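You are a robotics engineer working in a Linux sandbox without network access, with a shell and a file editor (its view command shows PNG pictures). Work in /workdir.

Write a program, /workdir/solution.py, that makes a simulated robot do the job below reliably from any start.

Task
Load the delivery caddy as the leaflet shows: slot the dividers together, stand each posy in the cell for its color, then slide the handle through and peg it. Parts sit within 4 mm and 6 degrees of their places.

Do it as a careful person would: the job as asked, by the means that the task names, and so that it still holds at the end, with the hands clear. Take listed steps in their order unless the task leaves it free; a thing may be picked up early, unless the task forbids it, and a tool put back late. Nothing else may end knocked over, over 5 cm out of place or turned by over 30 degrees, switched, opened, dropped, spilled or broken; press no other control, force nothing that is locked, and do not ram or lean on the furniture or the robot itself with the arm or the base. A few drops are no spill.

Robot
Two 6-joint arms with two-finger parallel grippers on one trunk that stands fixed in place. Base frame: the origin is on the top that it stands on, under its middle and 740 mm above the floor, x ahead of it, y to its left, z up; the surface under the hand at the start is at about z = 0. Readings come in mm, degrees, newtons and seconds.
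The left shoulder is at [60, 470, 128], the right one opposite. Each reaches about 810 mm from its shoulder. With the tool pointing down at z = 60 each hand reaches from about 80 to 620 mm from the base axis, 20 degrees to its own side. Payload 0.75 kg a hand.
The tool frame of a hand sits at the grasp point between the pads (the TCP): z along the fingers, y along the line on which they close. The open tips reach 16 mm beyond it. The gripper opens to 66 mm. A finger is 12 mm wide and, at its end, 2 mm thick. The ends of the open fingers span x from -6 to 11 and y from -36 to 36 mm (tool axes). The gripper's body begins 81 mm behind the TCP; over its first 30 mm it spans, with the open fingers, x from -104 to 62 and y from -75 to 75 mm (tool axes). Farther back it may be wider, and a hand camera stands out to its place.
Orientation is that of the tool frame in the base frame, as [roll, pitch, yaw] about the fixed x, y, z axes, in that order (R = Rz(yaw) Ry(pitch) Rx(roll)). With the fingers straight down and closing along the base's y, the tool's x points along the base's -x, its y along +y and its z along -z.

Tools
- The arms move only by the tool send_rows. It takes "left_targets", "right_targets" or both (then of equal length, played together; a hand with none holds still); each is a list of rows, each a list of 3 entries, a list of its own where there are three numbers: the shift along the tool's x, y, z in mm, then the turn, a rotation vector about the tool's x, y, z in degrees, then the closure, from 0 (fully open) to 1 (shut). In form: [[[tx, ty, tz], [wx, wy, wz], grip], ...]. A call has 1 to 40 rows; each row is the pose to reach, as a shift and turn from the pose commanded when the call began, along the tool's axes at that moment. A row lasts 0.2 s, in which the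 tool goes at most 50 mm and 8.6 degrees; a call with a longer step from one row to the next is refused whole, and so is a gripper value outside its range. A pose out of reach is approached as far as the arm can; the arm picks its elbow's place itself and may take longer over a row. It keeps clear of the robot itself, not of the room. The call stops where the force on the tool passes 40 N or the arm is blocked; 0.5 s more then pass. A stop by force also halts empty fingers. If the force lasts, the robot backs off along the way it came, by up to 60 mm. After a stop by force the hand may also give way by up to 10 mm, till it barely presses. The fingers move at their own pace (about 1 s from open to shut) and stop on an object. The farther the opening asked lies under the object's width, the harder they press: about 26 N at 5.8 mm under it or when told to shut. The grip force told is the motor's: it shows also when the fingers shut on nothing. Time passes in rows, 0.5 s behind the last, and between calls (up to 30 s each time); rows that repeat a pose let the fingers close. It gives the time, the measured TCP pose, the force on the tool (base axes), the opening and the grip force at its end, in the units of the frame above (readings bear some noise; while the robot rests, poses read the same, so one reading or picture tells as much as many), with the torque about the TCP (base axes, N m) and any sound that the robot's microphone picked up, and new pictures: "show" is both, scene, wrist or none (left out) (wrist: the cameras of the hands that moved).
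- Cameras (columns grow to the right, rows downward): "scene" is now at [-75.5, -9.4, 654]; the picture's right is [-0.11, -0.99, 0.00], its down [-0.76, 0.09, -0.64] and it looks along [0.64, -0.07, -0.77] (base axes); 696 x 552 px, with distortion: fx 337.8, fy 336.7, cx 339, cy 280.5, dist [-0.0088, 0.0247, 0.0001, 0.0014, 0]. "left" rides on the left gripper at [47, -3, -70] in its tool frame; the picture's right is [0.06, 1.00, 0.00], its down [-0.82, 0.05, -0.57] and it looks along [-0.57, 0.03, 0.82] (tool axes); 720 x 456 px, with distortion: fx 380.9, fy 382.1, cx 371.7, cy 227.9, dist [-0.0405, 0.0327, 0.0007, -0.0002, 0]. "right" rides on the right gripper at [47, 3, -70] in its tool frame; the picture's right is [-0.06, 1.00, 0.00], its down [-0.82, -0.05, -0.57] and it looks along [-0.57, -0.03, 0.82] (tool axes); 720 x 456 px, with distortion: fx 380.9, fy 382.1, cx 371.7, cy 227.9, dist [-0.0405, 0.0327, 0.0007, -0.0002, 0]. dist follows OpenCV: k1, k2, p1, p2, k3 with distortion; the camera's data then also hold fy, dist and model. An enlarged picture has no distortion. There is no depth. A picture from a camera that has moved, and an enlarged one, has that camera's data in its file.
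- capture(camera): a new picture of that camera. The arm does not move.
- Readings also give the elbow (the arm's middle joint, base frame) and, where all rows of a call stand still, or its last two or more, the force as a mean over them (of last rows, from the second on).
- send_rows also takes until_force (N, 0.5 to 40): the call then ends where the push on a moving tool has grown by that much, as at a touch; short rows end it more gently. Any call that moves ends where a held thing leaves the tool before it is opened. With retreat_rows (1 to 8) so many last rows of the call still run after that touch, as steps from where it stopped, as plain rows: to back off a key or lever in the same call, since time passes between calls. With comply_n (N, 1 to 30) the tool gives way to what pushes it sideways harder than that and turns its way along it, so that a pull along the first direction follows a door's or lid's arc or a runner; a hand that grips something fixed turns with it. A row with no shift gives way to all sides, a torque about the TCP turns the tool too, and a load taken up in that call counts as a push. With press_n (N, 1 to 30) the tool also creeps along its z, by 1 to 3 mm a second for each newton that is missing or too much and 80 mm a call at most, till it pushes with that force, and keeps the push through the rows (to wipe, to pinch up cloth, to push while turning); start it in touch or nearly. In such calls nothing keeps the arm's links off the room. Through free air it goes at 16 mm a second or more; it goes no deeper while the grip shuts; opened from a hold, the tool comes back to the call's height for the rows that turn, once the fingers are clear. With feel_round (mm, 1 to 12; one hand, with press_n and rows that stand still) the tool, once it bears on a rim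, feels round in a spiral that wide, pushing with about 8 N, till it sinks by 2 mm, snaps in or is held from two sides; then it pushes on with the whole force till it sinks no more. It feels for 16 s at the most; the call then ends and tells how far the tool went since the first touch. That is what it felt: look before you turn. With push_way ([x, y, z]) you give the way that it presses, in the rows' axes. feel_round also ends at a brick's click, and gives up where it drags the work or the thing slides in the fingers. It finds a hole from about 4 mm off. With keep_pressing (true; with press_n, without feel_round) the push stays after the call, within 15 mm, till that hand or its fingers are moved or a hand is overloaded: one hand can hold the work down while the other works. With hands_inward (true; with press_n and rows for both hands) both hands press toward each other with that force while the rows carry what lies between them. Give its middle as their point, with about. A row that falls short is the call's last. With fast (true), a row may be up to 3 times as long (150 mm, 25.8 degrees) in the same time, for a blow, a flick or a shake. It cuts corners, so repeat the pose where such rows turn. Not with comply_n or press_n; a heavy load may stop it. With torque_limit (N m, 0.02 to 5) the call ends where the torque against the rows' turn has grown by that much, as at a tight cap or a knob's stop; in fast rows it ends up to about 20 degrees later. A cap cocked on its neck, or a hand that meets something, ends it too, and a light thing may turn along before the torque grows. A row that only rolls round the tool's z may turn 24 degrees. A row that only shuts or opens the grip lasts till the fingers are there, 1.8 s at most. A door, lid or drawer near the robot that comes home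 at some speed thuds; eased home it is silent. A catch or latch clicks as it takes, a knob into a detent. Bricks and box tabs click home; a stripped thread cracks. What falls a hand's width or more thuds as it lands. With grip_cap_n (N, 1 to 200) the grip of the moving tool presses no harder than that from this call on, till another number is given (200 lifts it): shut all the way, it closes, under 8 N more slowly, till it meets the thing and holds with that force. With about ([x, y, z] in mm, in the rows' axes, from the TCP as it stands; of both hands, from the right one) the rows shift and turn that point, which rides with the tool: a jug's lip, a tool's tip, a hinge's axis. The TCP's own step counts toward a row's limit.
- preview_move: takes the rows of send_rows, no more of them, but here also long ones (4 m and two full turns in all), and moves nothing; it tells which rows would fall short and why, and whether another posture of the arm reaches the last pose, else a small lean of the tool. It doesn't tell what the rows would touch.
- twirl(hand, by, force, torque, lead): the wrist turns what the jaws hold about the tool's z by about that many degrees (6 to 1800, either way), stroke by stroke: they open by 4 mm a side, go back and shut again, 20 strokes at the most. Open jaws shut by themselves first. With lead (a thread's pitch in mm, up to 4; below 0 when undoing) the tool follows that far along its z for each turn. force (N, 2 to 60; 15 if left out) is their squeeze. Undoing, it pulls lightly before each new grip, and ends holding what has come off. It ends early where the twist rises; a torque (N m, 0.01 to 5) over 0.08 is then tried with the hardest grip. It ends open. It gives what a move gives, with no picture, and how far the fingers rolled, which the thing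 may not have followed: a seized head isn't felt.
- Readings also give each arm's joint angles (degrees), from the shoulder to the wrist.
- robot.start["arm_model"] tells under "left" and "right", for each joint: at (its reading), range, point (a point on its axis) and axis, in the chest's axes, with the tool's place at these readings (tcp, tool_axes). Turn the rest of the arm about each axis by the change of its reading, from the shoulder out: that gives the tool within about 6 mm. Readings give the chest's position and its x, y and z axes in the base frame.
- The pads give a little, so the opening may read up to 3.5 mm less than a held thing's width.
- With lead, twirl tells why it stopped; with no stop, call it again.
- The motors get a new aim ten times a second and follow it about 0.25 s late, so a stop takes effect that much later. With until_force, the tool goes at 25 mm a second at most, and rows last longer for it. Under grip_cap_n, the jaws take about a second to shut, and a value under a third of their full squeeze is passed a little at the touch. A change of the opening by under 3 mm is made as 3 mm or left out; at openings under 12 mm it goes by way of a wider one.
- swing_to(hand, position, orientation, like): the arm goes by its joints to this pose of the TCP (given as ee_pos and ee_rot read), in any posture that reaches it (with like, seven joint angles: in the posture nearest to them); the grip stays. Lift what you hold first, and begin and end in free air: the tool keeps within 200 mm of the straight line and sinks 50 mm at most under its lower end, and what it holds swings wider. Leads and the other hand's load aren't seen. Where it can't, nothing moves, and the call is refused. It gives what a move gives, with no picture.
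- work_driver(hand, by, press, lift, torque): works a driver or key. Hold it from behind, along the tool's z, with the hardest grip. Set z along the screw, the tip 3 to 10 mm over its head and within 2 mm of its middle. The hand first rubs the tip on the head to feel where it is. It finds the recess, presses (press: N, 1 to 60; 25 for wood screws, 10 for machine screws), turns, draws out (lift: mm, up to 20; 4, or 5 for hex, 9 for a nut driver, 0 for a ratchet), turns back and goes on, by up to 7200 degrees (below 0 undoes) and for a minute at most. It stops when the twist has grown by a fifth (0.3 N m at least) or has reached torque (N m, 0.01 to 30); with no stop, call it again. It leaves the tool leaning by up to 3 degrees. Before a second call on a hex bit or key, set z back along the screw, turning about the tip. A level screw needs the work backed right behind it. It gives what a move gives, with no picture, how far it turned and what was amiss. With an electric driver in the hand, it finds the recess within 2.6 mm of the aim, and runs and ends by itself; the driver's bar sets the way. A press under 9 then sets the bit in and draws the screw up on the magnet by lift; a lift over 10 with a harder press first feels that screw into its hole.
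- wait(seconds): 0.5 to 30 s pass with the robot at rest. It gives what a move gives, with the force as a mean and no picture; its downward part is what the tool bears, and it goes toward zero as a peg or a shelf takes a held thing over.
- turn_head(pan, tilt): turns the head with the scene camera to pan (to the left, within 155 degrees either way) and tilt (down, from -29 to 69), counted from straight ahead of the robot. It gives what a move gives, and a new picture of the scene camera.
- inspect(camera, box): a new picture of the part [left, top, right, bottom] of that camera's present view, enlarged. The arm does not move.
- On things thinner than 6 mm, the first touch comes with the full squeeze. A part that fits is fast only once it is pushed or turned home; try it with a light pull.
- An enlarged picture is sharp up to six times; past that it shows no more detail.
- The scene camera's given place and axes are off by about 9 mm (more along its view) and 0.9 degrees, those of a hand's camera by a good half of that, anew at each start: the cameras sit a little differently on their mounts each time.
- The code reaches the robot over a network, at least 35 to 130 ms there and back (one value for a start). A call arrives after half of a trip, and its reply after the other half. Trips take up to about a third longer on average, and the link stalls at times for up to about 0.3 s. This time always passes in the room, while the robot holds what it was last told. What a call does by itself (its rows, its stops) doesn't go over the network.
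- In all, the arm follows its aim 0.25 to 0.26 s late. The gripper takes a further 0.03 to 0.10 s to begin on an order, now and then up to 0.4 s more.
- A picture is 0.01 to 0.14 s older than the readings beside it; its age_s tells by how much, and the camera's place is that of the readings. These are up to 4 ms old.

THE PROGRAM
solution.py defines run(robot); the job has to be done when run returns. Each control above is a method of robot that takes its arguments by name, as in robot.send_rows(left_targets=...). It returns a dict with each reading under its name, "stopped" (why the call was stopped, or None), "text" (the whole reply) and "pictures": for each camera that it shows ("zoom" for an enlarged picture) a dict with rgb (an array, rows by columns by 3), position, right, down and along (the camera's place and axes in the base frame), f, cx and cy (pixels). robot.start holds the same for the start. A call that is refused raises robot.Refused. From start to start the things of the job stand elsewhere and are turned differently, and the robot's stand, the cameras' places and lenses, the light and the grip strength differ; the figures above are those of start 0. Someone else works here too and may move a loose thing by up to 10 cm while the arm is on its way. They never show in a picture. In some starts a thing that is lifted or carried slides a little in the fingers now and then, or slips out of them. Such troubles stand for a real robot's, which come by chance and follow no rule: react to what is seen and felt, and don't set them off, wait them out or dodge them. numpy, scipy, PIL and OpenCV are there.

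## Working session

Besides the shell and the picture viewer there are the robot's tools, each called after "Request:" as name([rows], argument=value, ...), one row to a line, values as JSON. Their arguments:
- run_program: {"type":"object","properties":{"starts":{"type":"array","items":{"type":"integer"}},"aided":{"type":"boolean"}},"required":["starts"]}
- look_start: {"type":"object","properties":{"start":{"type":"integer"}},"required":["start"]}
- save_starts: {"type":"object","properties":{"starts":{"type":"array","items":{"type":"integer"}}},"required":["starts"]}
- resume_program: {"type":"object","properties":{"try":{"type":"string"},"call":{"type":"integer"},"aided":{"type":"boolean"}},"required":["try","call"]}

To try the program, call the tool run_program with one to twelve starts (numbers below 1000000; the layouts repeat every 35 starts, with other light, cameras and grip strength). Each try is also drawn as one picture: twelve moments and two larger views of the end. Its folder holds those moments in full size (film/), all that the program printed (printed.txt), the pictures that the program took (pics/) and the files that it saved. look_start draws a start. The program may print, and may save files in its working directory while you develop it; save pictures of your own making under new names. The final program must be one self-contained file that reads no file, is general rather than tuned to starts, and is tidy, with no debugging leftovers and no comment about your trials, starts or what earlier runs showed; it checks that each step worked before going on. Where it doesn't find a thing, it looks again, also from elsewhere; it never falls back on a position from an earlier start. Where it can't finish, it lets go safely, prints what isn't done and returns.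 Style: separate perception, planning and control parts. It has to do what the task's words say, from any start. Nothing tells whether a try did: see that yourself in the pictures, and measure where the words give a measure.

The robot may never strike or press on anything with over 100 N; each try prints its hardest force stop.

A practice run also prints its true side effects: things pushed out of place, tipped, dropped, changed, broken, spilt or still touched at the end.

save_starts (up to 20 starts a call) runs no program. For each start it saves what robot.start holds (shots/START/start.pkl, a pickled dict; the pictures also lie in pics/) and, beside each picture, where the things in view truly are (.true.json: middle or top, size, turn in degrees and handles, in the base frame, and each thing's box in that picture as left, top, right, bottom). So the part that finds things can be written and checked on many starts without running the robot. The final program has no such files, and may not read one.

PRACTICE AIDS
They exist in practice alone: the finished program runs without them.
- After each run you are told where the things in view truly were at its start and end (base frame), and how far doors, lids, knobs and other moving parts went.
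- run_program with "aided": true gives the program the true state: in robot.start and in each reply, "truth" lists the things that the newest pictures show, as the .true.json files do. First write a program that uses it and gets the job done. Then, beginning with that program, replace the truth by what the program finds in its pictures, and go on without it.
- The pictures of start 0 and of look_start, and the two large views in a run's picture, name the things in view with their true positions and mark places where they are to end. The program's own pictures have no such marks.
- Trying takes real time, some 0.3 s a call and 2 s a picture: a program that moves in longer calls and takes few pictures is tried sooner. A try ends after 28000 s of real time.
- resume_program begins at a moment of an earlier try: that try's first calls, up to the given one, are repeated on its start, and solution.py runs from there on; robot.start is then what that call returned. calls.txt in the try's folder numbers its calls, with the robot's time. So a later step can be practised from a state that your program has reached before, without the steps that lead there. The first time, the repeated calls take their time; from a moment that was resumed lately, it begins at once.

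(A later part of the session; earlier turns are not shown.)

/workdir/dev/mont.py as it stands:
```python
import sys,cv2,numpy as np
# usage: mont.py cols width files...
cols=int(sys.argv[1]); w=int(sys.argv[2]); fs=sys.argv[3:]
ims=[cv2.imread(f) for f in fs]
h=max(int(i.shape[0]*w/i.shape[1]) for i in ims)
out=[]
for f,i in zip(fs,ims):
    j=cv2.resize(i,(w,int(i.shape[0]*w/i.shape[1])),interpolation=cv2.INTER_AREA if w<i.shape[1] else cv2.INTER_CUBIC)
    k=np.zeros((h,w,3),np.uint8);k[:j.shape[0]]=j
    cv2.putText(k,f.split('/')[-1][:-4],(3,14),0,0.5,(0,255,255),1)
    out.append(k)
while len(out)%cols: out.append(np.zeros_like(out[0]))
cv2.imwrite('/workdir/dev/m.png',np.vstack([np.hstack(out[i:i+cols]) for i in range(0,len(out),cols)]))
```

```bash
cd /workdir && ls runs/042_start2049/pics | grep png | tr '\n' ' '; echo; sed -n 70,175p runs/042_start2049/calls.txt | awk '{printf "%s:%s:%s ", $1,$2,$4}'; echo; cat dev/src/f_find.py dev/src/f_scene.py
```

```text
000_left.png 000_right.png 000_scene.png 006_scene.png 007_zoom.png 008_zoom.png 009_zoom.png 010_zoom.png 011_zoom.png 012_zoom.png 013_zoom.png 017_left.png 021_left.png 026_left.png 031_left.png 035_left.png 039_left.png 043_left.png 046_zoom.png 050_right.png 054_right.png 058_right.png 063_right.png 067_right.png 070_right.png 074_right.png 077_right.png 081_right.png 084_right.png 088_right.png 091_right.png 095_right.png 098_right.png 101_zoom.png 102_left.png 103_right.png 104_zoom.png 105_zoom.png 106_zoom.png 107_zoom.png 108_zoom.png 109_zoom.png 113_right.png 116_right.png 120_right.png 123_right.png 127_right.png 130_right.png 134_right.png 136_zoom.png 138_left.png 139_zoom.png 140_scene.png 152_left.png 153_right.png 154_zoom.png 155_zoom.png 156_zoom.png 157_zoom.png 158_zoom.png 159_zoom.png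 164_zoom.png 165_zoom.png 166_zoom.png 167_zoom.png 168_zoom.png 169_zoom.png 170_zoom.png 171_zoom.png 172_zoom.png 173_zoom.png 174_zoom.png 176_zoom.png 179_right.png 184_zoom.png 185_zoom.png 186_left.png 187_right.png 188_zoom.png 189_zoom.png 190_zoom.png 191_zoom.png 192_zoom.png 193_zoom.png 198_zoom.png 199_zoom.png 200_zoom.png 201_zoom.png 202_zoom.png 203_zoom.png 204_zoom.png 205_zoom.png 207_zoom.png 208_zoom.png 209_zoom.png 210_zoom.png 212_right.png 216_zoom.png 217_zoom.png 218_left.png 219_right.png 220_zoom.png 221_zoom.png 222_zoom.png 223_zoom.png 224_zoom.png 225_zoom.png 230_zoom.png 231_zoom.png 232_zoom.png 233_zoom.png 234_zoom.png 235_zoom.png 236_zoom.png 237_zoom.png 238_zoom.png 239_zoom.png 240_zoom.png 241_zoom.png 244_right.png 247_zoom.png 248_zoom.png 249_left.png 250_right.png 251_zoom.png 252_zoom.png 253_zoom.png 254_zoom.png 255_zoom.png 256_zoom.png 261_zoom.png 262_zoom.png 263_zoom.png 264_zoom.png 265_zoom.png 266_zoom.png 267_zoom.png 268_zoom.png 269_zoom.png 270_zoom.png 271_zoom.png 272_zoom.png 275_right.png 278_zoom.png 279_zoom.png 280_left.png 281_right.png 282_zoom.png 283_zoom.png 284_zoom.png 285_zoom.png 286_zoom.png 287_zoom.png 292_zoom.png 293_zoom.png 294_zoom.png 295_zoom.png 296_zoom.png 297_zoom.png 298_zoom.png 299_zoom.png 300_zoom.png 301_zoom.png 302_zoom.png 303_zoom.png 306_right.png 309_zoom.png 310_zoom.png 311_left.png 312_right.png 313_zoom.png 314_zoom.png 315_zoom.png 316_zoom.png 317_zoom.png 318_zoom.png 323_zoom.png 324_zoom.png 325_zoom.png 326_zoom.png 327_zoom.png 328_zoom.png 329_zoom.png 330_zoom.png 331_zoom.png 332_zoom.png 333_zoom.png 334_zoom.png 337_right.png 340_zoom.png 341_zoom.png 
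70:148.0:send_rows 71:148.1:capture 72:151.8:send_rows 73:152.6:send_rows 74:152.7:capture 75:156.1:send_rows 76:156.9:send_rows 77:157.0:capture 78:161.6:send_rows 79:162.4:send_rows 80:162.5:capture 81:165.5:send_rows 82:165.6:inspect 83:166.1:capture 84:166.2:capture 85:166.3:inspect 86:166.4:inspect 87:166.6:inspect 88:166.7:inspect 89:166.8:inspect 90:166.9:inspect 91:176.5:send_rows 92:177.3:send_rows 93:177.4:capture 94:184.3:send_rows 95:185.1:send_rows 96:185.2:capture 97:189.5:send_rows 98:190.3:send_rows 99:190.4:capture 100:196.9:send_rows 101:197.7:send_rows 102:197.8:capture 103:201.2:send_rows 104:202.0:send_rows 105:202.1:capture 106:207.8:send_rows 107:208.6:send_rows 108:208.7:capture 109:211.7:send_rows 110:212.5:send_rows 111:212.6:capture 112:215.8:send_rows 113:215.9:inspect 114:220.0:send_rows 115:220.1:capture 116:220.2:inspect 117:220.6:capture 118:222.0:send_rows 119:223.2:send_rows 120:224.0:send_rows 121:224.9:send_rows 122:226.3:send_rows 123:227.9:send_rows 124:230.3:send_rows 125:231.5:wait 126:232.9:send_rows 127:234.5:send_rows 128:234.6:capture 129:234.8:capture 130:234.9:inspect 131:235.0:inspect 132:235.1:inspect 133:235.2:inspect 134:235.3:inspect 135:235.4:inspect 136:242.7:swing_to 137:245.6:send_rows 138:249.3:send_rows 139:249.4:inspect 140:249.5:inspect 141:249.6:inspect 142:249.7:inspect 143:249.8:inspect 144:249.9:inspect 145:258.1:inspect 146:258.2:inspect 147:258.3:inspect 148:258.4:inspect 149:258.5:inspect 150:258.6:inspect 151:272.7:send_rows 152:272.8:capture 153:280.1:send_rows 154:288.8:send_rows 155:290.6:send_rows 156:290.7:inspect 157:290.8:inspect 158:291.2:capture 159:291.3:capture 160:291.4:inspect 161:291.5:inspect 162:291.6:inspect 163:291.7:inspect 164:291.9:inspect 165:291.9:inspect 166:307.8:send_rows 167:311.9:send_rows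 168:315.5:send_rows 169:315.6:inspect 170:315.8:inspect 171:315.9:inspect 172:316.0:inspect 173:316.1:inspect 174:316.2:inspect 175:324.0:inspect 


# ======================================================================================
# Perception: finding the parts of the kit by their colours and their edges
# ======================================================================================
TINTS = {"teal": (-0.35, -0.24), "wood": (0.15, 0.18), "card": (0.06, 0.11), "red": (0.64, -0.02),
         "white": (-0.085, -0.095), "pink": (0.52, -0.38), "purple": (0.15, -0.67), "yellow": (0.2, 0.98)}

Looks = namedtuple("Looks", "marks rests yaws spread quality")


def lattice(xs, ys, zs):
    return np.array(list(itertools.product(xs, ys, zs)), float)


def divider_looks(half):
    return Looks([("card", 1, lattice(np.linspace(8 - half, half - 8, 8), [0], (6, 22, 38)))],
                 [np.eye(4), shift(0, 22, 2) @ turn(90 * X)], range(0, 360, 6), (5, 5, 1, 1, 1, 3), 0.68)


# Marks are (colour, weight, points); None stands for the thing's own colour, and points with a
# negative weight lie outside it. Rests are the ways it can lie on the table, the usual one first.
LOOKS = {
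    "caddy": Looks([("teal", 1, np.vstack([lattice(range(-120, 121, 30), (-66, 66), (8, 50)), lattice((-131, 131), [0], (60, 100, 130))])),
                    ("teal", -0.5, np.vstack([lattice(range(-120, 121, 40), [-82], [0]), lattice(range(-80, 81, 40), [82], [RIM])]))],
                   [np.eye(4)], range(-180, 0, 4), (6, 6, 0, 0, 0, 3), 0.6),
    "rack": Looks([("wood", 1, lattice(range(-128, 129, 32), (-44, -18, 18, 44), [12])),
                   ("wood", -0.5, np.vstack([lattice(range(-120, 121, 40), (-62, 62), [0]), lattice((-150, 150), (-40, 0, 40), [0])]))],
                  [np.eye(4)], range(0, 360, 4), (7, 7, 1, 0.2, 0.2, 2.5), 0.66),
    "posy": Looks([("white", 0.5, np.vstack([circle(19, 6, 6), circle(17, 36, 6)])), (None, 0.5, circle(11, 107, 8)),
                   ("white", -0.25, circle(38, 10, 12)), (None, -0.25, circle(32, 118, 12))],
                  [np.eye(4), shift(-40, 0, 26) @ turn(90 * Y)], range(0, 360, 10), (4, 4, 1, 0.3, 0.3, 5), 0.68),
    "bar": Looks([("wood", 1, lattice(range(-160, 161, 16), [0], [0])),
                  ("wood", -0.7, np.vstack([lattice(range(-150, 151, 50), (-28, 28), [0]), lattice((-186, 186), [0], [0])]))],
                 [shift(9 * Z), shift(9 * Z) @ turn(90 * X)], range(0, 180, 2), (6, 6, 1, 0.2, 0.2, 1.5), 0.8),
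    "peg block": Looks([("card", 1, lattice(range(-38, 39, 19), (-11, 11), (8, 30))),
                        ("card", -0.6, np.vstack([lattice((-30, 0, 30), (-30, 30), (0, 34)), lattice((-58, 58), [0], (0, 34))]))],
                       [np.eye(4)], range(0, 180, 10), (4, 4, 1, 0.2, 0.2, 5), 0.72),
    "peg": Looks([("red", 1, np.vstack([circle(4.5, 4, 4), circle(4.5, 16, 4), lattice([0], [0], (-4, -10, -16, -21))])),
                  ("red", -0.5, np.vstack([circle(9, -14, 4), lattice([0], [0], (29, -33))]))],
                 [shift(8 * Z) @ turn(90 * Y), shift(20 * Z) @ turn(180 * Y)], range(0, 360, 12), (2.5, 2.5, 1, 1, 1, 7), 0.56),
    "long divider": divider_looks(125), "short divider": divider_looks(61),
}


class Search:
    """Looks for things that rest on the table, in a wide view of it."""

    STEP, PAD = 3.0, 66
    GRID = np.stack(np.meshgrid(np.arange(-90, 760, STEP), np.arange(-620, 720, STEP), [0], indexing="ij"), -1)[:, :, 0]

    def __init__(self, view):
        self.view, self.likeness = view, {}
        tint, light = (image[..., 1:] for image in tints(view))
        for name, usual in TINTS.items():       # a thing may catch any part of the table's local light
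            off = tint - np.float32(usual)
            missed = np.clip(-(off * light).sum(2) / ((light ** 2).sum(2) + 1e-6), 0, 1)[..., None]
            self.likeness[name] = np.exp(-(norm(off + missed * light, axis=2) / (0.35 * norm(usual) + 0.025)) ** 4)

    def colour_match(self, thing, others):
        """The share of the thing that is in sight, and how well the worst of its colours shows there."""
        shares, matches = [], []
        for colour, weight, points in LOOKS[thing.kind].marks:
            if weight > 0:
                points = apply(thing.pose, points)
                shown = self.view.shows(points, others)
                likeness = self.view.at(self.likeness[colour or thing.colour], self.view.project(points[shown]))
                shares.append(shown.mean())
                matches.append(likeness.sum() / (len(likeness) + 0.5))
        return min(shares), min(matches)

    def marks_match(self, kind, pose):
        """How well the colours on and round a thing of one colour fit the pose."""
        return sum(weight * self.view.at(self.likeness[colour], self.view.project(apply(pose, points))).mean()
                   for colour, weight, points in LOOKS[kind].marks)

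    def outline_match(self, shape, rest, places):
        """How well the picture's edges follow a round shape that stands at each of the places."""
        eye = apply(inv(rest), (450, 0, 600))
        points, tangents = shape.edges_from(eye)
        facing = np.flatnonzero(~shape.hides(points, eye))[::3]
        poses = rotations(2, heading((self.view.eye - places).T)) @ rest
        pixels, ahead = (self.view.project(apply(poses, p[facing]) + places[:, None]) for p in (points, points + tangents))
        return self.view.edge_support(pixels, (ahead - pixels)[..., ::-1] * [-1, 1], 5.0).mean(1)

    def guesses(self, kind, colour, rest, known, how_many):
        """The resting poses that match best in colour, in what the known things leave unexplained."""
        looks, view, hidden, layers = LOOKS[kind], self.view, self.view.blind.copy(), {}
        hidden[[0, -1]] = hidden[:, [0, -1]] = 1
        for thing in known:
            for piece in thing.shape.pieces:
                view.cover(apply(thing.pose, piece), 1, hidden)

        def layer(name, level):
            if (name, level) not in layers:
                seen = view.at(np.where(hidden, 0.3, self.likeness[name]), view.project(self.GRID + level * Z))
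                layers[name, level] = np.pad(seen.astype(np.float32), self.PAD)
            return layers[name, level]

        round_here = isinstance(SHAPES[kind], TurnedShape) and abs(rest[2, 2]) > 0.9
        yaws = [0] if round_here else looks.yaws
        scores = np.zeros((len(yaws), *self.GRID.shape[:2]), np.float32)
        for score, yaw in zip(scores, yaws):
            for name, weight, points in looks.marks:
                for i, j, k in np.rint(apply(flat_pose(0, 0, yaw) @ rest, points) / self.STEP).astype(int):
                    seen = layer(name or colour, k * self.STEP)[self.PAD + i:, self.PAD + j:]
                    score += weight / len(points) * seen[:score.shape[0], :score.shape[1]]
        if round_here:
            hopeful = scores[0] > 0.3
            scores[0, hopeful] += 1.5 * (self.outline_match(SHAPES[kind], rest, self.GRID[hopeful]) - 0.3)
        for _ in range(how_many):
            n, i, j = np.unravel_index(scores.argmax(), scores.shape)
            if scores[n, i, j] < 0.38:
                return
            yield shift(self.GRID[i, j]) @ flat_pose(0, 0, yaws[n]) @ rest
            alike = np.cos(np.radians(np.subtract(yaws, yaws[n]))) > 0.7
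            scores[alike, max(0, i - 5):i + 6, max(0, j - 5):j + 6] = 0

    def sharpness(self, pose):
        """Pixels to the millimetre on a thing there."""
        return self.view.focal[0] / self.view.depth(pose[:3, 3])

    def resolves(self, pose):
        return self.sharpness(pose) > 0.74

    def finds(self, kind, shape, colours, rests, known):
        """Things of the kind that rest in one of these ways and are not known yet, each with a rating."""
        looks = LOOKS[kind]
        for colour, (rank, rest) in itertools.product(colours, enumerate(rests)):
            for pose in filter(self.resolves, self.guesses(kind, colour, rest, known, 24 if colour == "white" else 10)):
                fit = locate([self.view], shape, pose, looks.spread, known)
                thing = Thing(kind, fit.pose, colour)
                match = self.colour_match(thing, known)[1]
                leeway = 0.35 * max(0, match - 0.65) if colour else 0   # a rose's colour makes up for faint edges
                if fit.merit + leeway > looks.quality and fit.share > 0.4 and match > 0.35:
                    yield fit.merit + 0.2 * match - 0.07 * rank + 0.15 * np.log(self.sharpness(pose)), thing


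# ======================================================================================
# Perception: keeping the picture of the scene up to date
# ======================================================================================
class Astray(Setback):
    """A thing is not where it was last seen."""


class Unseen(Setback):
    """The cameras do not make out a thing in the fingers."""


class Scene:
    """What is known about the things on the table."""

    def __init__(self, rig):
        self.rig, self.caddy, self.clutter, self.surveyed = rig, Thing("caddy"), Clutter(), False
        rack, self.peg_block, self.bar = Thing("rack"), Thing("peg block"), Thing("bar")
        self.kit = [self.caddy, rack, self.peg_block, self.bar, Thing("peg"), Thing("peg")]
        self.kit += [Thing("posy", colour=colour) for colour in BACK_ROW + FRONT_ROW]
        self.kit += [Thing(kind, carrier=rack, seat=seat) for kind, seat in PACKING]

    @property
    def things(self):
        return [t for t in self.kit if t.pose is not None]

    def lost(self):
        return [t for t in self.kit if t.pose is None]

    def others(self, thing):
        return [t for t in self.things if t is not thing]

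    def riders(self, carrier):
        return [t for t in self.kit if t.carrier is carrier]

    def on_table(self):
        return [t for t in self.things if t.carrier is None and t not in self.rig.held()]

    def spare(self, step):
        return [t for t in self.things if (t.kind, t.colour) == (step.kind, step.colour) and t.carrier is not self.caddy]

    def eyes(self):
        """The poses of the eyes in the caddy's posts."""
        return [self.caddy.pose @ shift(x, 0, HANDLE_HEIGHT) for x in (EYE, -EYE) if self.caddy.pose is not None]

    def threaded_bar(self):
        """The bar's pose in the caddy's frame if it runs through a post's eye."""
        for eye in self.eyes() if self.bar.pose is not None else ():
            if self.bar.shape.distance((inv(self.bar.pose) @ eye)[None, :3, 3])[0] < 3:
                return inv(self.caddy.pose) @ self.bar.pose
        return None

    def is_threaded(self, thing):
        return thing is self.bar and self.threaded_bar() is not None

    def move(self, thing, pose):
        """Notes a new pose, or None for an unknown one, for the thing and all that sits in it."""
        thing.pose = pose
        for rider in self.riders(thing):
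            rider.pose = None if pose is None else pose @ rider.seat

    def loaded_shape(self, thing):
        parts = [(np.eye(4), thing.shape)] + [(rider.seat, rider.shape) for rider in self.riders(thing)]
        if len(parts) == 1:
            return thing.shape
        return Shape(np.vstack([apply(seat, shape.edges) for seat, shape in parts]),
                     [apply(seat, piece) for seat, shape in parts for piece in shape.pieces], thing.shape.blocks, spacing=4.0)

    def level(self, view):
        """Corrects the scene camera's mount so that the caddy stands flat on the table."""
        guesses = Search(view).guesses("caddy", None, np.eye(4), [], 6)
        fit = max((locate([view], self.caddy.shape, pose, (9, 9, 9, 1, 1, 3)) for pose in guesses),
                  key=lambda f: f.merit, default=Fit(None))
        if fit.good():
            close = self.rig.look("scene", apply(fit.pose, self.caddy.shape.corners))
            fit = locate([close], self.caddy.shape, fit.pose, (6, 6, 6, 1, 1, 1))
        if not fit.good(0.75):
            raise Astray("the caddy is not in sight")
        self.move(self.caddy, flat_pose(*fit.pose[:2, 3], heading(fit.pose[:, 0])))
        self.rig.scene_mount = inv(view.told) @ self.caddy.pose @ inv(fit.pose) @ view.pose
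        self.rig.place_view("scene", view)

    def update(self, views, anew=False):
        """Forgets the things whose colours (or anew, whose edges) are missing from the views, and
        looks in them for all that have no known place."""
        searches = [Search(view) for view in views]
        for thing in self.on_table():
            seen = [search.colour_match(thing, self.others(thing)) for search in searches if search.resolves(thing.pose)]
            matches = [match for share, match in seen if share > (0.3 if self.riders(thing) else 0.7)]
            if matches and max(matches) < 0.25:
                self.move(thing, None)
            elif matches and anew:
                fit = locate(views, thing.shape, thing.pose, LOOKS[thing.kind].spread, self.others(thing))
                self.move(thing, fit.pose if fit.merit > LOOKS[thing.kind].quality else None)
        self.seek(searches)

    def seek_on_rack(self, searches, divider):
        """A divider that slips out as it is lifted falls back into its groove, or topples beside it."""
        rated = [(0.82, None)]
        for search, (z, roll) in itertools.product(searches, ((0, 0), (13, 90), (13, -90))):
            pose = divider.taken_from @ shift(z * Z) @ turn(roll * X)
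            fit = locate([search.view], divider.shape, pose, (5, 5, 1.5, 2, 2, 3), self.things)
            found = Thing(divider.kind, fit.pose)
            if fit.share > 0.4 and not any(overlap(found, other) for other in self.things if other.kind != "rack"):
                rated.append((fit.merit + 0.3 * search.colour_match(found, self.things)[1], fit.pose))
        self.move(divider, max(rated, key=lambda pair: pair[0])[1])

    def seek_in_posts(self, searches):
        """A bar that is let go in a post's eye stays there, level or tipped till it wedges."""
        poses = [eye @ turn(tip * Y) @ shift(x * X) for eye in self.eyes() for tip in (0, WEDGED, -WEDGED) for x in range(-160, 161, 10)]
        rated = [(LOOKS["bar"].quality, None)]
        for search in searches:
            for pose in sorted(poses, key=lambda pose: -search.marks_match("bar", pose))[:6]:
                fit = locate([search.view], self.bar.shape, pose, (6, 1.5, 1.5, 0.5, 2.5, 2.5), self.things, pose)
                if fit.share > 0.4 and search.colour_match(Thing("bar", fit.pose), self.things)[1] > 0.35:
                    rated.append((fit.merit, fit.pose))
        self.move(self.bar, max(rated, key=lambda pair: pair[0])[1])

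    def seek(self, searches):
        if self.bar.pose is None and self.bar.taken_from is not None:
            self.seek_in_posts(searches)
        for thing in self.lost():
            if "divider" in thing.kind and thing.carrier is None and thing.taken_from is not None:
                self.seek_on_rack(searches, thing)
        for kind in 2 * list(LOOKS):        # what is found in the first round explains what it hides
            lost = [t for t in self.lost() if t.kind == kind and t.carrier is None]
            colours, rests = dict.fromkeys(t.colour for t in lost), LOOKS[kind].rests[:1 + self.surveyed]
            rated = [pair for search in searches if lost
                     for pair in search.finds(kind, self.loaded_shape(lost[0]), colours, rests, self.things)]
            for _, found in sorted(rated, key=lambda pair: -pair[0]):
                thing = next((t for t in lost if t.colour == found.colour and t.pose is None), None)
                if thing and not any(overlap(found, other) for other in self.things):
                    self.move(thing, found.pose)

    def survey(self):
        """Takes in the whole table; the arms have to be out of the way."""
        view = self.rig.panorama()
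        if not self.surveyed:
            self.level(view)
        self.update([view], anew=self.surveyed)
        self.clutter.carve(view, self.things)
        self.surveyed = True

    def glance(self):
        """Checks by their colours that the things in sight are still in their places."""
        search = Search(self.rig.look("scene"))
        for thing in self.on_table():
            share, match = search.colour_match(thing, self.others(thing))
            if share > 0.7 and match < 0.15:
                raise Astray(f"the {thing} has been moved")

    def forget(self, thing):
        self.move(thing.carrier or thing, None)

    def find(self, views, thing, spread, pivot=None, tries=((1, 0), (3, 0)), quality=0.56):
        """Fits the thing near where it should be, and if that fails, farther around. Each try
        widens the spread by a factor, and swings the thing by an angle about the pivot's y."""
        fits = []
        for factor, swing in tries:
            pose = pivot @ turn(swing * Y) @ inv(pivot) @ thing.pose if swing else thing.pose
            fits.append(locate(views, thing.shape, pose, np.multiply(spread, factor), self.others(thing), pivot))
            if fits[-1].good(quality + 0.15, max(30, fits[0].count)):
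                break
        fits = [fit for fit in fits if fit.good(quality, max(30, fits[0].count))]
        if fits:
            self.move(thing, max(fits, key=lambda fit: fit.merit).pose)
        return bool(fits)

    def check_before_grasp(self, arm, thing):
        """Measures a thing anew; the camera of the hand that is about to take it has the last word."""
        views = [self.rig.look(arm.hand, thing.corners), self.rig.look("scene", thing.corners, 60)]
        spin, expected = 5 if isinstance(thing.shape, TurnedShape) else 1, thing.position
        if not self.find(views, thing, (3, 3, 1, 0.3, 0.3, spin)) or norm(thing.position - expected) > 15:
            self.forget(thing)
            raise Astray(f"the {thing} is not where it was expected")
        self.find(views[:1], thing, (1, 1, 1, 0.2, 0.2, spin / 3), tries=[(1, 0)])

    def check_caddy(self, view=None):
        """Measures the caddy anew, and tells how far it has moved."""
        before = self.caddy.corners
        if not self.find([view or self.rig.look("scene", before)], self.caddy, (2.5, 2.5, 0, 0, 0, 0.8), quality=0.68):
            self.forget(self.caddy)
            raise Astray("the caddy has been moved")
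        return norm(self.caddy.corners - before, axis=1).max()

    def caddy_views(self, things):
        """Pictures of the caddy and the things. The caddy is found anew, and each camera set by it."""
        corners = np.vstack([t.corners for t in [self.caddy] + things])
        views = [self.rig.look(camera, corners) for camera in ("scene",) + HANDS]
        self.check_caddy(views[0])
        for view in views[1:]:
            fit = camera_from_caddy(view, self.caddy, (1, 1, 1, 0.3, 0.3, 0.3), self.others(self.caddy))
            if fit.good(0.6, 80):
                view.pose = fit.pose
        return views

    def check_in_hand(self, arm):
        """Measures anew how the thing sits in the fingers, against the caddy."""
        views = [] if self.caddy.pose is None else self.caddy_views([arm.held])
        tries = [(1, 0), (3, 0), (6, 0)] + [(3, side * swing) for swing in (18, 36, 56) for side in (1, -1)]
        if not views or not self.find(views, arm.held, (2, 1.5, 2, 1.5, 3, 1), arm.pose @ shift(PAD_X, 0, 9), tries):
            raise Unseen(f"the {arm.held} is not made out in the fingers")
        arm.hold = inv(arm.pose) @ arm.held.pose

    def check_balance(self):
        """Measures the bar where it was let go in one post; it may have tipped there."""
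        views = self.caddy_views([self.bar])
        eye = min(self.eyes(), key=lambda eye: norm(eye[:3, 3] - self.bar.position))
        if not self.find(views, self.bar, (2, 1, 1, 1, 2, 2), eye, [(1, 0), (1, WEDGED), (1, -WEDGED), (3, 0)]):
            self.forget(self.bar)
            raise Astray("the bar has not stayed where it was let go")

    def check_seat(self, views, thing, step):
        """Measures a thing that was let go in the caddy, and tells whether it sits in its place."""
        if not self.find(views, thing, (1.5, 1.5, 1.5, 1, 1, 1)):
            thing.carrier = thing.pose = None
            return False
        thing.seat = inv(self.caddy.pose) @ thing.pose
        off = inv(step.seat) @ thing.seat
        middle = (thing.shape.low + thing.shape.high) / 2
        axes = [2] if isinstance(thing.shape, TurnedShape) else [0, 2]
        seated = norm(apply(off, middle) - middle) < 3.5 and np.abs(off[axes, axes]).min() > np.cos(np.radians(5))
        thing.carrier = self.caddy if seated else None
        return seated


def overlap(thing, other):
    inner = np.vstack([points for _, weight, points in LOOKS[thing.kind].marks if weight > 0])
    return other.shape.distance(apply(inv(other.pose) @ thing.pose, inner)).min() < 0
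```

```bash
cd /workdir && cat dev/src/i_job.py
```

```text
# ======================================================================================
# The job
# ======================================================================================
class Jammed(Setback):
    """A thing does not go on into its seat."""


class Job:
    """Works through the steps, checking each, and looks again when one goes wrong."""

    SETBACKS = 7                # borne in one step before giving up
    SIGHTINGS = 7               # of the caddy, to calibrate an arm

    def __init__(self, robot):
        self.rig = Rig(robot)
        self.arms = list(self.rig.arms.values())
        self.scene = Scene(self.rig)
        self.planner = Planner(self.rig, self.scene)
        self.placed = {}        # the thing of each step that is done, by the step's name
        self.block_shifted = False

    # Getting about and looking round

    def travel(self, arm, goal):
        if norm(arm.q - goal) < 2 and norm(arm.pose[:3, 3] - arm.model.tool(goal)[:3, 3]) < 6:
            return
        if self.scene.is_threaded(arm.held):
            self.release(arm)
        if not arm.in_step:
            arm.resynchronise()
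        arm.travel(self.planner.route(arm, goal))

    def stand_by(self, arm, busy=()):
        """Takes the arm to its own side, from where its camera watches the caddy."""
        self.travel(arm, self.planner.lookout(arm, busy))

    def park(self):
        for arm in sorted(self.arms, key=lambda a: -a.model.side * a.pose[1, 3]):
            above = arm.model.joints(np.array([shift(z * Z) @ arm.pose for z in (120, 80, 40)]))
            for q in above[np.isfinite(strain(above)) & (arm.pose[2, 3] < 170)][:1]:
                self.travel(arm, q)
            self.travel(arm, arm.model.joints(arm.model.parked))

    def first_look(self):
        self.park()
        for pan, tilt in ((0, 56), (0, 48), (20, 56), (-20, 56)):
            self.rig.aim_head(pan, tilt)
            with suppress(Astray):
                return self.scene.survey()
        raise Astray("the caddy is not in sight")

    def look_for(self, wanted):
        """Looks at the whole table, then from near by with the hands' cameras, till the test is met."""
        self.park()
        self.scene.survey()
        if wanted():
            return
        for arm, q in self.planner.searching_postures():
            other = self.rig.other(arm)
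            self.travel(other, other.model.joints(other.model.parked))
            self.travel(arm, q)
            self.scene.seek([Search(self.rig.look(arm.hand))])
            if wanted():
                return
        raise Astray("a part is nowhere to be seen")

    def calibrate(self, arm):
        """Looks at the caddy from the postures that tell most about the arm's errors."""
        calibration, caddy = Calibration(arm.model), self.scene.caddy
        postures = self.planner.viewpoints(arm, caddy.position + 50 * Z, (240, 400))
        for _ in range(min(2 * self.SIGHTINGS, len(postures))):
            doubts = calibration.doubt(postures)
            best = np.argmax(np.log1p((doubts / calibration.MODEL_NOISE) ** 2).sum(1) - norm(postures - arm.q, axis=1) / 400)
            self.travel(arm, postures[best])
            arm.rest()
            view = self.rig.look(arm.hand)
            spread = np.clip(1.5 * doubts[best], (2, 2, 2, 0.6, 0.6, 0.6), (14, 14, 14, 3.5, 3.5, 3.5))
            fit = camera_from_caddy(view, caddy, spread, self.scene.others(caddy))
            if fit.good(0.7, 250):
                calibration.add(view, fit)
            if len(calibration.sightings) == self.SIGHTINGS:
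                break
            postures = np.delete(postures, best, axis=0)
        self.stand_by(arm)
        if self.scene.check_caddy() > 1.5:
            raise Astray("the caddy has been moved")
        if len(calibration.sightings) < self.SIGHTINGS or np.median(norm(calibration.misfits(), axis=1)) > 4:
            raise Astray(f"the {arm.hand} hand's camera does not find the caddy")

    # Handling a thing

    def grasp(self, thing, arm, grip, width):
        arm.open_on_the_way(open_for(width))
        arm.standoff = standoff(thing, grip)
        self.travel(arm, arm.model.joints(thing.pose @ grip @ shift(-arm.standoff * Z)))
        self.scene.check_before_grasp(arm, thing)
        self.scene.glance()
        arm.glide(thing.pose @ grip @ shift((22 - arm.standoff) * Z))
        try:
            arm.settle(thing.pose @ grip, 1.2, [(PAD_X, 0, 9)], tries=5)
            arm.set_opening(0, grip_cap_n=GRIPS[thing.kind].force)
            if not max(1.2, width - 4.5) < arm.opening < width + 6:
                self.scene.forget(thing)
                raise Astray(f"the fingers missed the {thing}")
        except Setback:
            self.release(arm)
            raise
        hold = inv(arm.pose) @ thing.pose
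        arm.held, arm.hold = thing, shift(-apply(hold @ grip, (PAD_X, 0, 9))[1] * Y) @ hold

    def pick(self, thing, arm, grip, width):
        self.grasp(thing, arm, grip, width)
        thing.taken_from, thing.carrier = thing.pose, None
        arm.glide(self.planner.lift(thing) @ arm.pose)

    def release(self, arm):
        arm.held = None
        arm.set_opening(max(open_for(arm.opening + 1) * (arm.closure == 1), arm.opening))
        arm.glide(arm.pose @ shift(-arm.standoff * Z))

    def lay(self, arm, pose):
        self.travel(arm, arm.model.joints(shift(35 * Z) @ pose @ inv(arm.hold)))
        with suppress(Unseen):
            self.scene.check_in_hand(arm)
        arm.glide(shift(8 * Z) @ pose @ inv(arm.hold))
        arm.glide(shift(-0.5 * Z) @ pose @ inv(arm.hold), step=4, learn=False)
        self.release(arm)

    def hand_over(self, arm, pose, pick):
        self.travel(arm, arm.model.joints(pose @ inv(arm.hold)))
        self.scene.check_in_hand(arm)
        self.grasp(arm.held, *pick)
        self.release(arm)

    def aim(self, arm, stage):
        return self.scene.caddy.pose @ stage.pose @ inv(arm.hold)

    def advance(self, arm, stage, way):
        """Takes the held thing to a stage of its way in, and makes sure that it has got there."""
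        def lag():
            return (self.aim(arm, stage) - arm.pose)[:3, 3] @ way

        caddy_before = self.scene.caddy.position
        arm.glide(self.aim(arm, stage), step=8, learn=bool(stage.tolerance))
        for radius in (2.0, 3.5):
            if lag() > 4.5:
                arm.wiggle(self.aim(arm, stage), way, radius)
        if stage.look and lag() <= 4.5:
            self.scene.check_in_hand(arm)
            if norm(self.scene.caddy.position - caddy_before) > 9 or lag() > 8:
                raise Jammed(f"the {arm.held} pushes against the caddy")
            if not stage.tolerance:
                arm.glide(self.aim(arm, stage), learn=False)
        elif lag() > 4.5:
            raise Jammed(f"the {arm.held} does not go in")
        if stage.tolerance:
            arm.settle(self.aim(arm, stage), stage.tolerance, apply(arm.hold, arm.held.shape.corners), tries=7)

    def insert(self, step, arm, stages):
        thing, planned = arm.held, self.aim(arm, stages[0])
        if not self.scene.is_threaded(thing):
            self.travel(arm, arm.model.joints(planned))
        self.scene.check_in_hand(arm)
        if norm(twist_of(inv(planned) @ self.aim(arm, stages[0]))) > 8:
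            return      # it has slid in the fingers, so the way in is planned anew
        arm.glide(self.aim(arm, stages[0]))
        way = self.scene.caddy.pose[:3, :3] @ unit((stages[-1].pose - stages[0].pose)[:3, 3])
        passed = []
        try:
            for stage in stages[1:]:
                passed.append(arm.pose)
                self.advance(arm, stage, way)
        except Setback:
            if arm.held:
                for pose in passed[::-1]:
                    arm.glide(pose, learn=False)
                raise
            # It has slipped out on its way in: the bar stays where it is, the others drop into their seats.
            thing.pose = (arm.pose if step is HANDLE else self.aim(arm, stages[-1])) @ arm.hold
        self.release(arm)
        if step is HANDLE and norm(thing.position - (self.scene.caddy.pose @ step.seat)[:3, 3]) > 10:
            return self.scene.check_balance()
        thing.carrier, thing.seat, self.placed[step.name] = self.scene.caddy, stages[-1].pose, thing
        self.review([other for other in STEPS if other is step or (step.kind == "peg" and other is HANDLE)])

    # The steps

    def review(self, steps):
        """Measures the things of these steps; a step whose thing is out of place is undone."""
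        steps = [step for step in steps if step.name in self.placed]
        views = self.scene.caddy_views([self.placed[step.name] for step in steps])
        amiss = [step.name for step in steps if not self.scene.check_seat(views, self.placed[step.name], step)]
        self.placed = {name: thing for name, thing in self.placed.items() if name not in amiss}
        if amiss:
            raise Setback(f"{amiss[0]} is not in its place")

    def make_move(self, step, things, directly=True):
        """Makes the best next move that brings one of the things nearer to the step's seat."""
        ways = ways_in(step, self.scene.threaded_bar())
        plans = [(*self.planner.next_move(thing, ways, directly), thing) for thing in things]
        _, move, thing = min(plans, key=lambda plan: plan[0])
        if move is None:
            self.put_back()
            raise Setback(f"no way was found to bring the {thing} to its place")
        self.carry_out(step, thing, move)

    def carry_out(self, step, thing, move):
        self.stand_by(self.rig.other(move.arm), self.planner.busy_parts(thing, move))
        if isinstance(move, Pick):
            self.pick(thing, *move)
        elif isinstance(move, Lay):
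            self.lay(*move)
        elif isinstance(move, HandOver):
            self.hand_over(*move)
        else:
            self.insert(step, *move)

    def spare(self, step, how_many=1):
        """The things that could serve for the step, looked for if need be."""
        def enough():
            return self.scene.caddy.pose is not None and len(self.scene.spare(step)) >= how_many

        if not enough():
            self.look_for(enough)
        return self.scene.spare(step)

    def candidates(self, step):
        """The things to choose from for the step. One that is lodged above the table has to go first."""
        spare = self.spare(step)
        lodged = [t for t in spare if t.taken_from is not None and t.corners[:, 2].min() > 5]
        seat = (self.scene.caddy.pose @ step.seat)[:3, 3]
        return sorted(lodged, key=lambda t: norm(t.position - seat))[:1] or spare

    def make_room(self):
        """Shifts the peg block, once at most, if it keeps the fingers from a peg."""
        block = self.scene.peg_block
        for peg in self.scene.spare(STEPS[-1]):
            if block.pose is not None and not self.block_shifted and not self.rig.held():
                for move in self.planner.room_for(peg, block):
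                    self.block_shifted = isinstance(move, Lay)
                    self.carry_out(None, block, move)

    def free_pegs(self):
        """Lays aside pegs that the handle's ends would put out of the hands' reach."""
        pegs = self.spare(STEPS[-1], sum(step.kind == "peg" for step in self.undone()))
        ends = apply(self.scene.caddy.pose, [BAR_HALF * X, -BAR_HALF * X])
        for peg in sorted(pegs, key=lambda peg: peg not in self.rig.held()):
            if not self.rig.held() and norm(ends - peg.position, axis=1).min() < 100:
                self.make_move(STEPS[-1], [peg], directly=False)
            if peg in self.rig.held():
                self.make_move(STEPS[-1], [peg], directly=False)

    def place(self, step):
        if self.scene.peg_block in self.rig.held():
            self.put_back()
        if step.kind in ("bar", "peg"):
            self.make_room()
        if step is HANDLE:
            self.free_pegs()
        for _ in range(10):
            self.make_move(step, self.rig.held() or self.candidates(step))
            if step.name in self.placed:
                return
        raise Setback(f"{step.name} gets no nearer to its place")

    def put_back(self):
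        for arm in self.arms:
            if self.scene.is_threaded(arm.held):
                self.release(arm)
            elif arm.held:
                self.lay(arm, self.planner.resting_place(arm))

    def recover(self, thoroughly):
        """Frees a hand that has lost its thing, and brings the picture of the scene up to date."""
        for arm in self.arms:
            if (arm.closure == 1 and not arm.held) or self.scene.is_threaded(arm.held):
                self.release(arm)
        self.scene.update([self.rig.look(hand) for hand in HANDS] + [self.rig.panorama()])
        if thoroughly or self.scene.lost():
            self.look_for(lambda: self.scene.caddy.pose is not None)

    def persist(self, action, *arguments):
        """Tries the action till it works, looking round after each setback; after three, with a fresh grip."""
        for attempt in range(self.SETBACKS):
            try:
                if attempt:
                    self.recover(thoroughly=attempt % 2 == 0)
                if attempt == 3:
                    self.put_back()
                return action(*arguments)
            except Setback as setback:
                print(f"Setback: {setback}.")
        raise Setback("too many setbacks")

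    def undone(self):
        return [step for step in STEPS if step.name not in self.placed]

    def next_step(self):
        """Does the first step that is not done, and after the last of a kind checks all of that kind."""
        for step in self.undone()[:1]:
            self.place(step)
            if step.kind in ("posy", "peg") and all(other.kind != step.kind for other in self.undone()):
                for arm in self.arms:
                    self.stand_by(arm)
                self.review([other for other in STEPS if other.kind == step.kind])

    def work(self):
        self.first_look()
        for arm in self.arms:
            self.persist(self.calibrate, arm)
        for _ in range(2 * len(STEPS)):
            self.persist(self.next_step)


def run(robot):
    job = Job(robot)
    try:
        job.work()
    except Setback as setback:
        print(f"Giving up: {setback}.")
        with suppress(Setback):
            job.put_back()
    with suppress(Setback):
        job.park()
    print("Not done: " + ", ".join(step.name for step in job.undone()) if job.undone() else "The caddy is loaded.")
```

```bash
cd /workdir && P=runs/042_start2049/pics; python3 dev/mont.py 3 620 $P/138_left.png $P/139_zoom.png $P/152_left.png $P/179_right.png $P/176_zoom.png $P/184_zoom.png $P/185_zoom.png $P/186_left.png $P/164_zoom.png
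```

```text
(no output)
```

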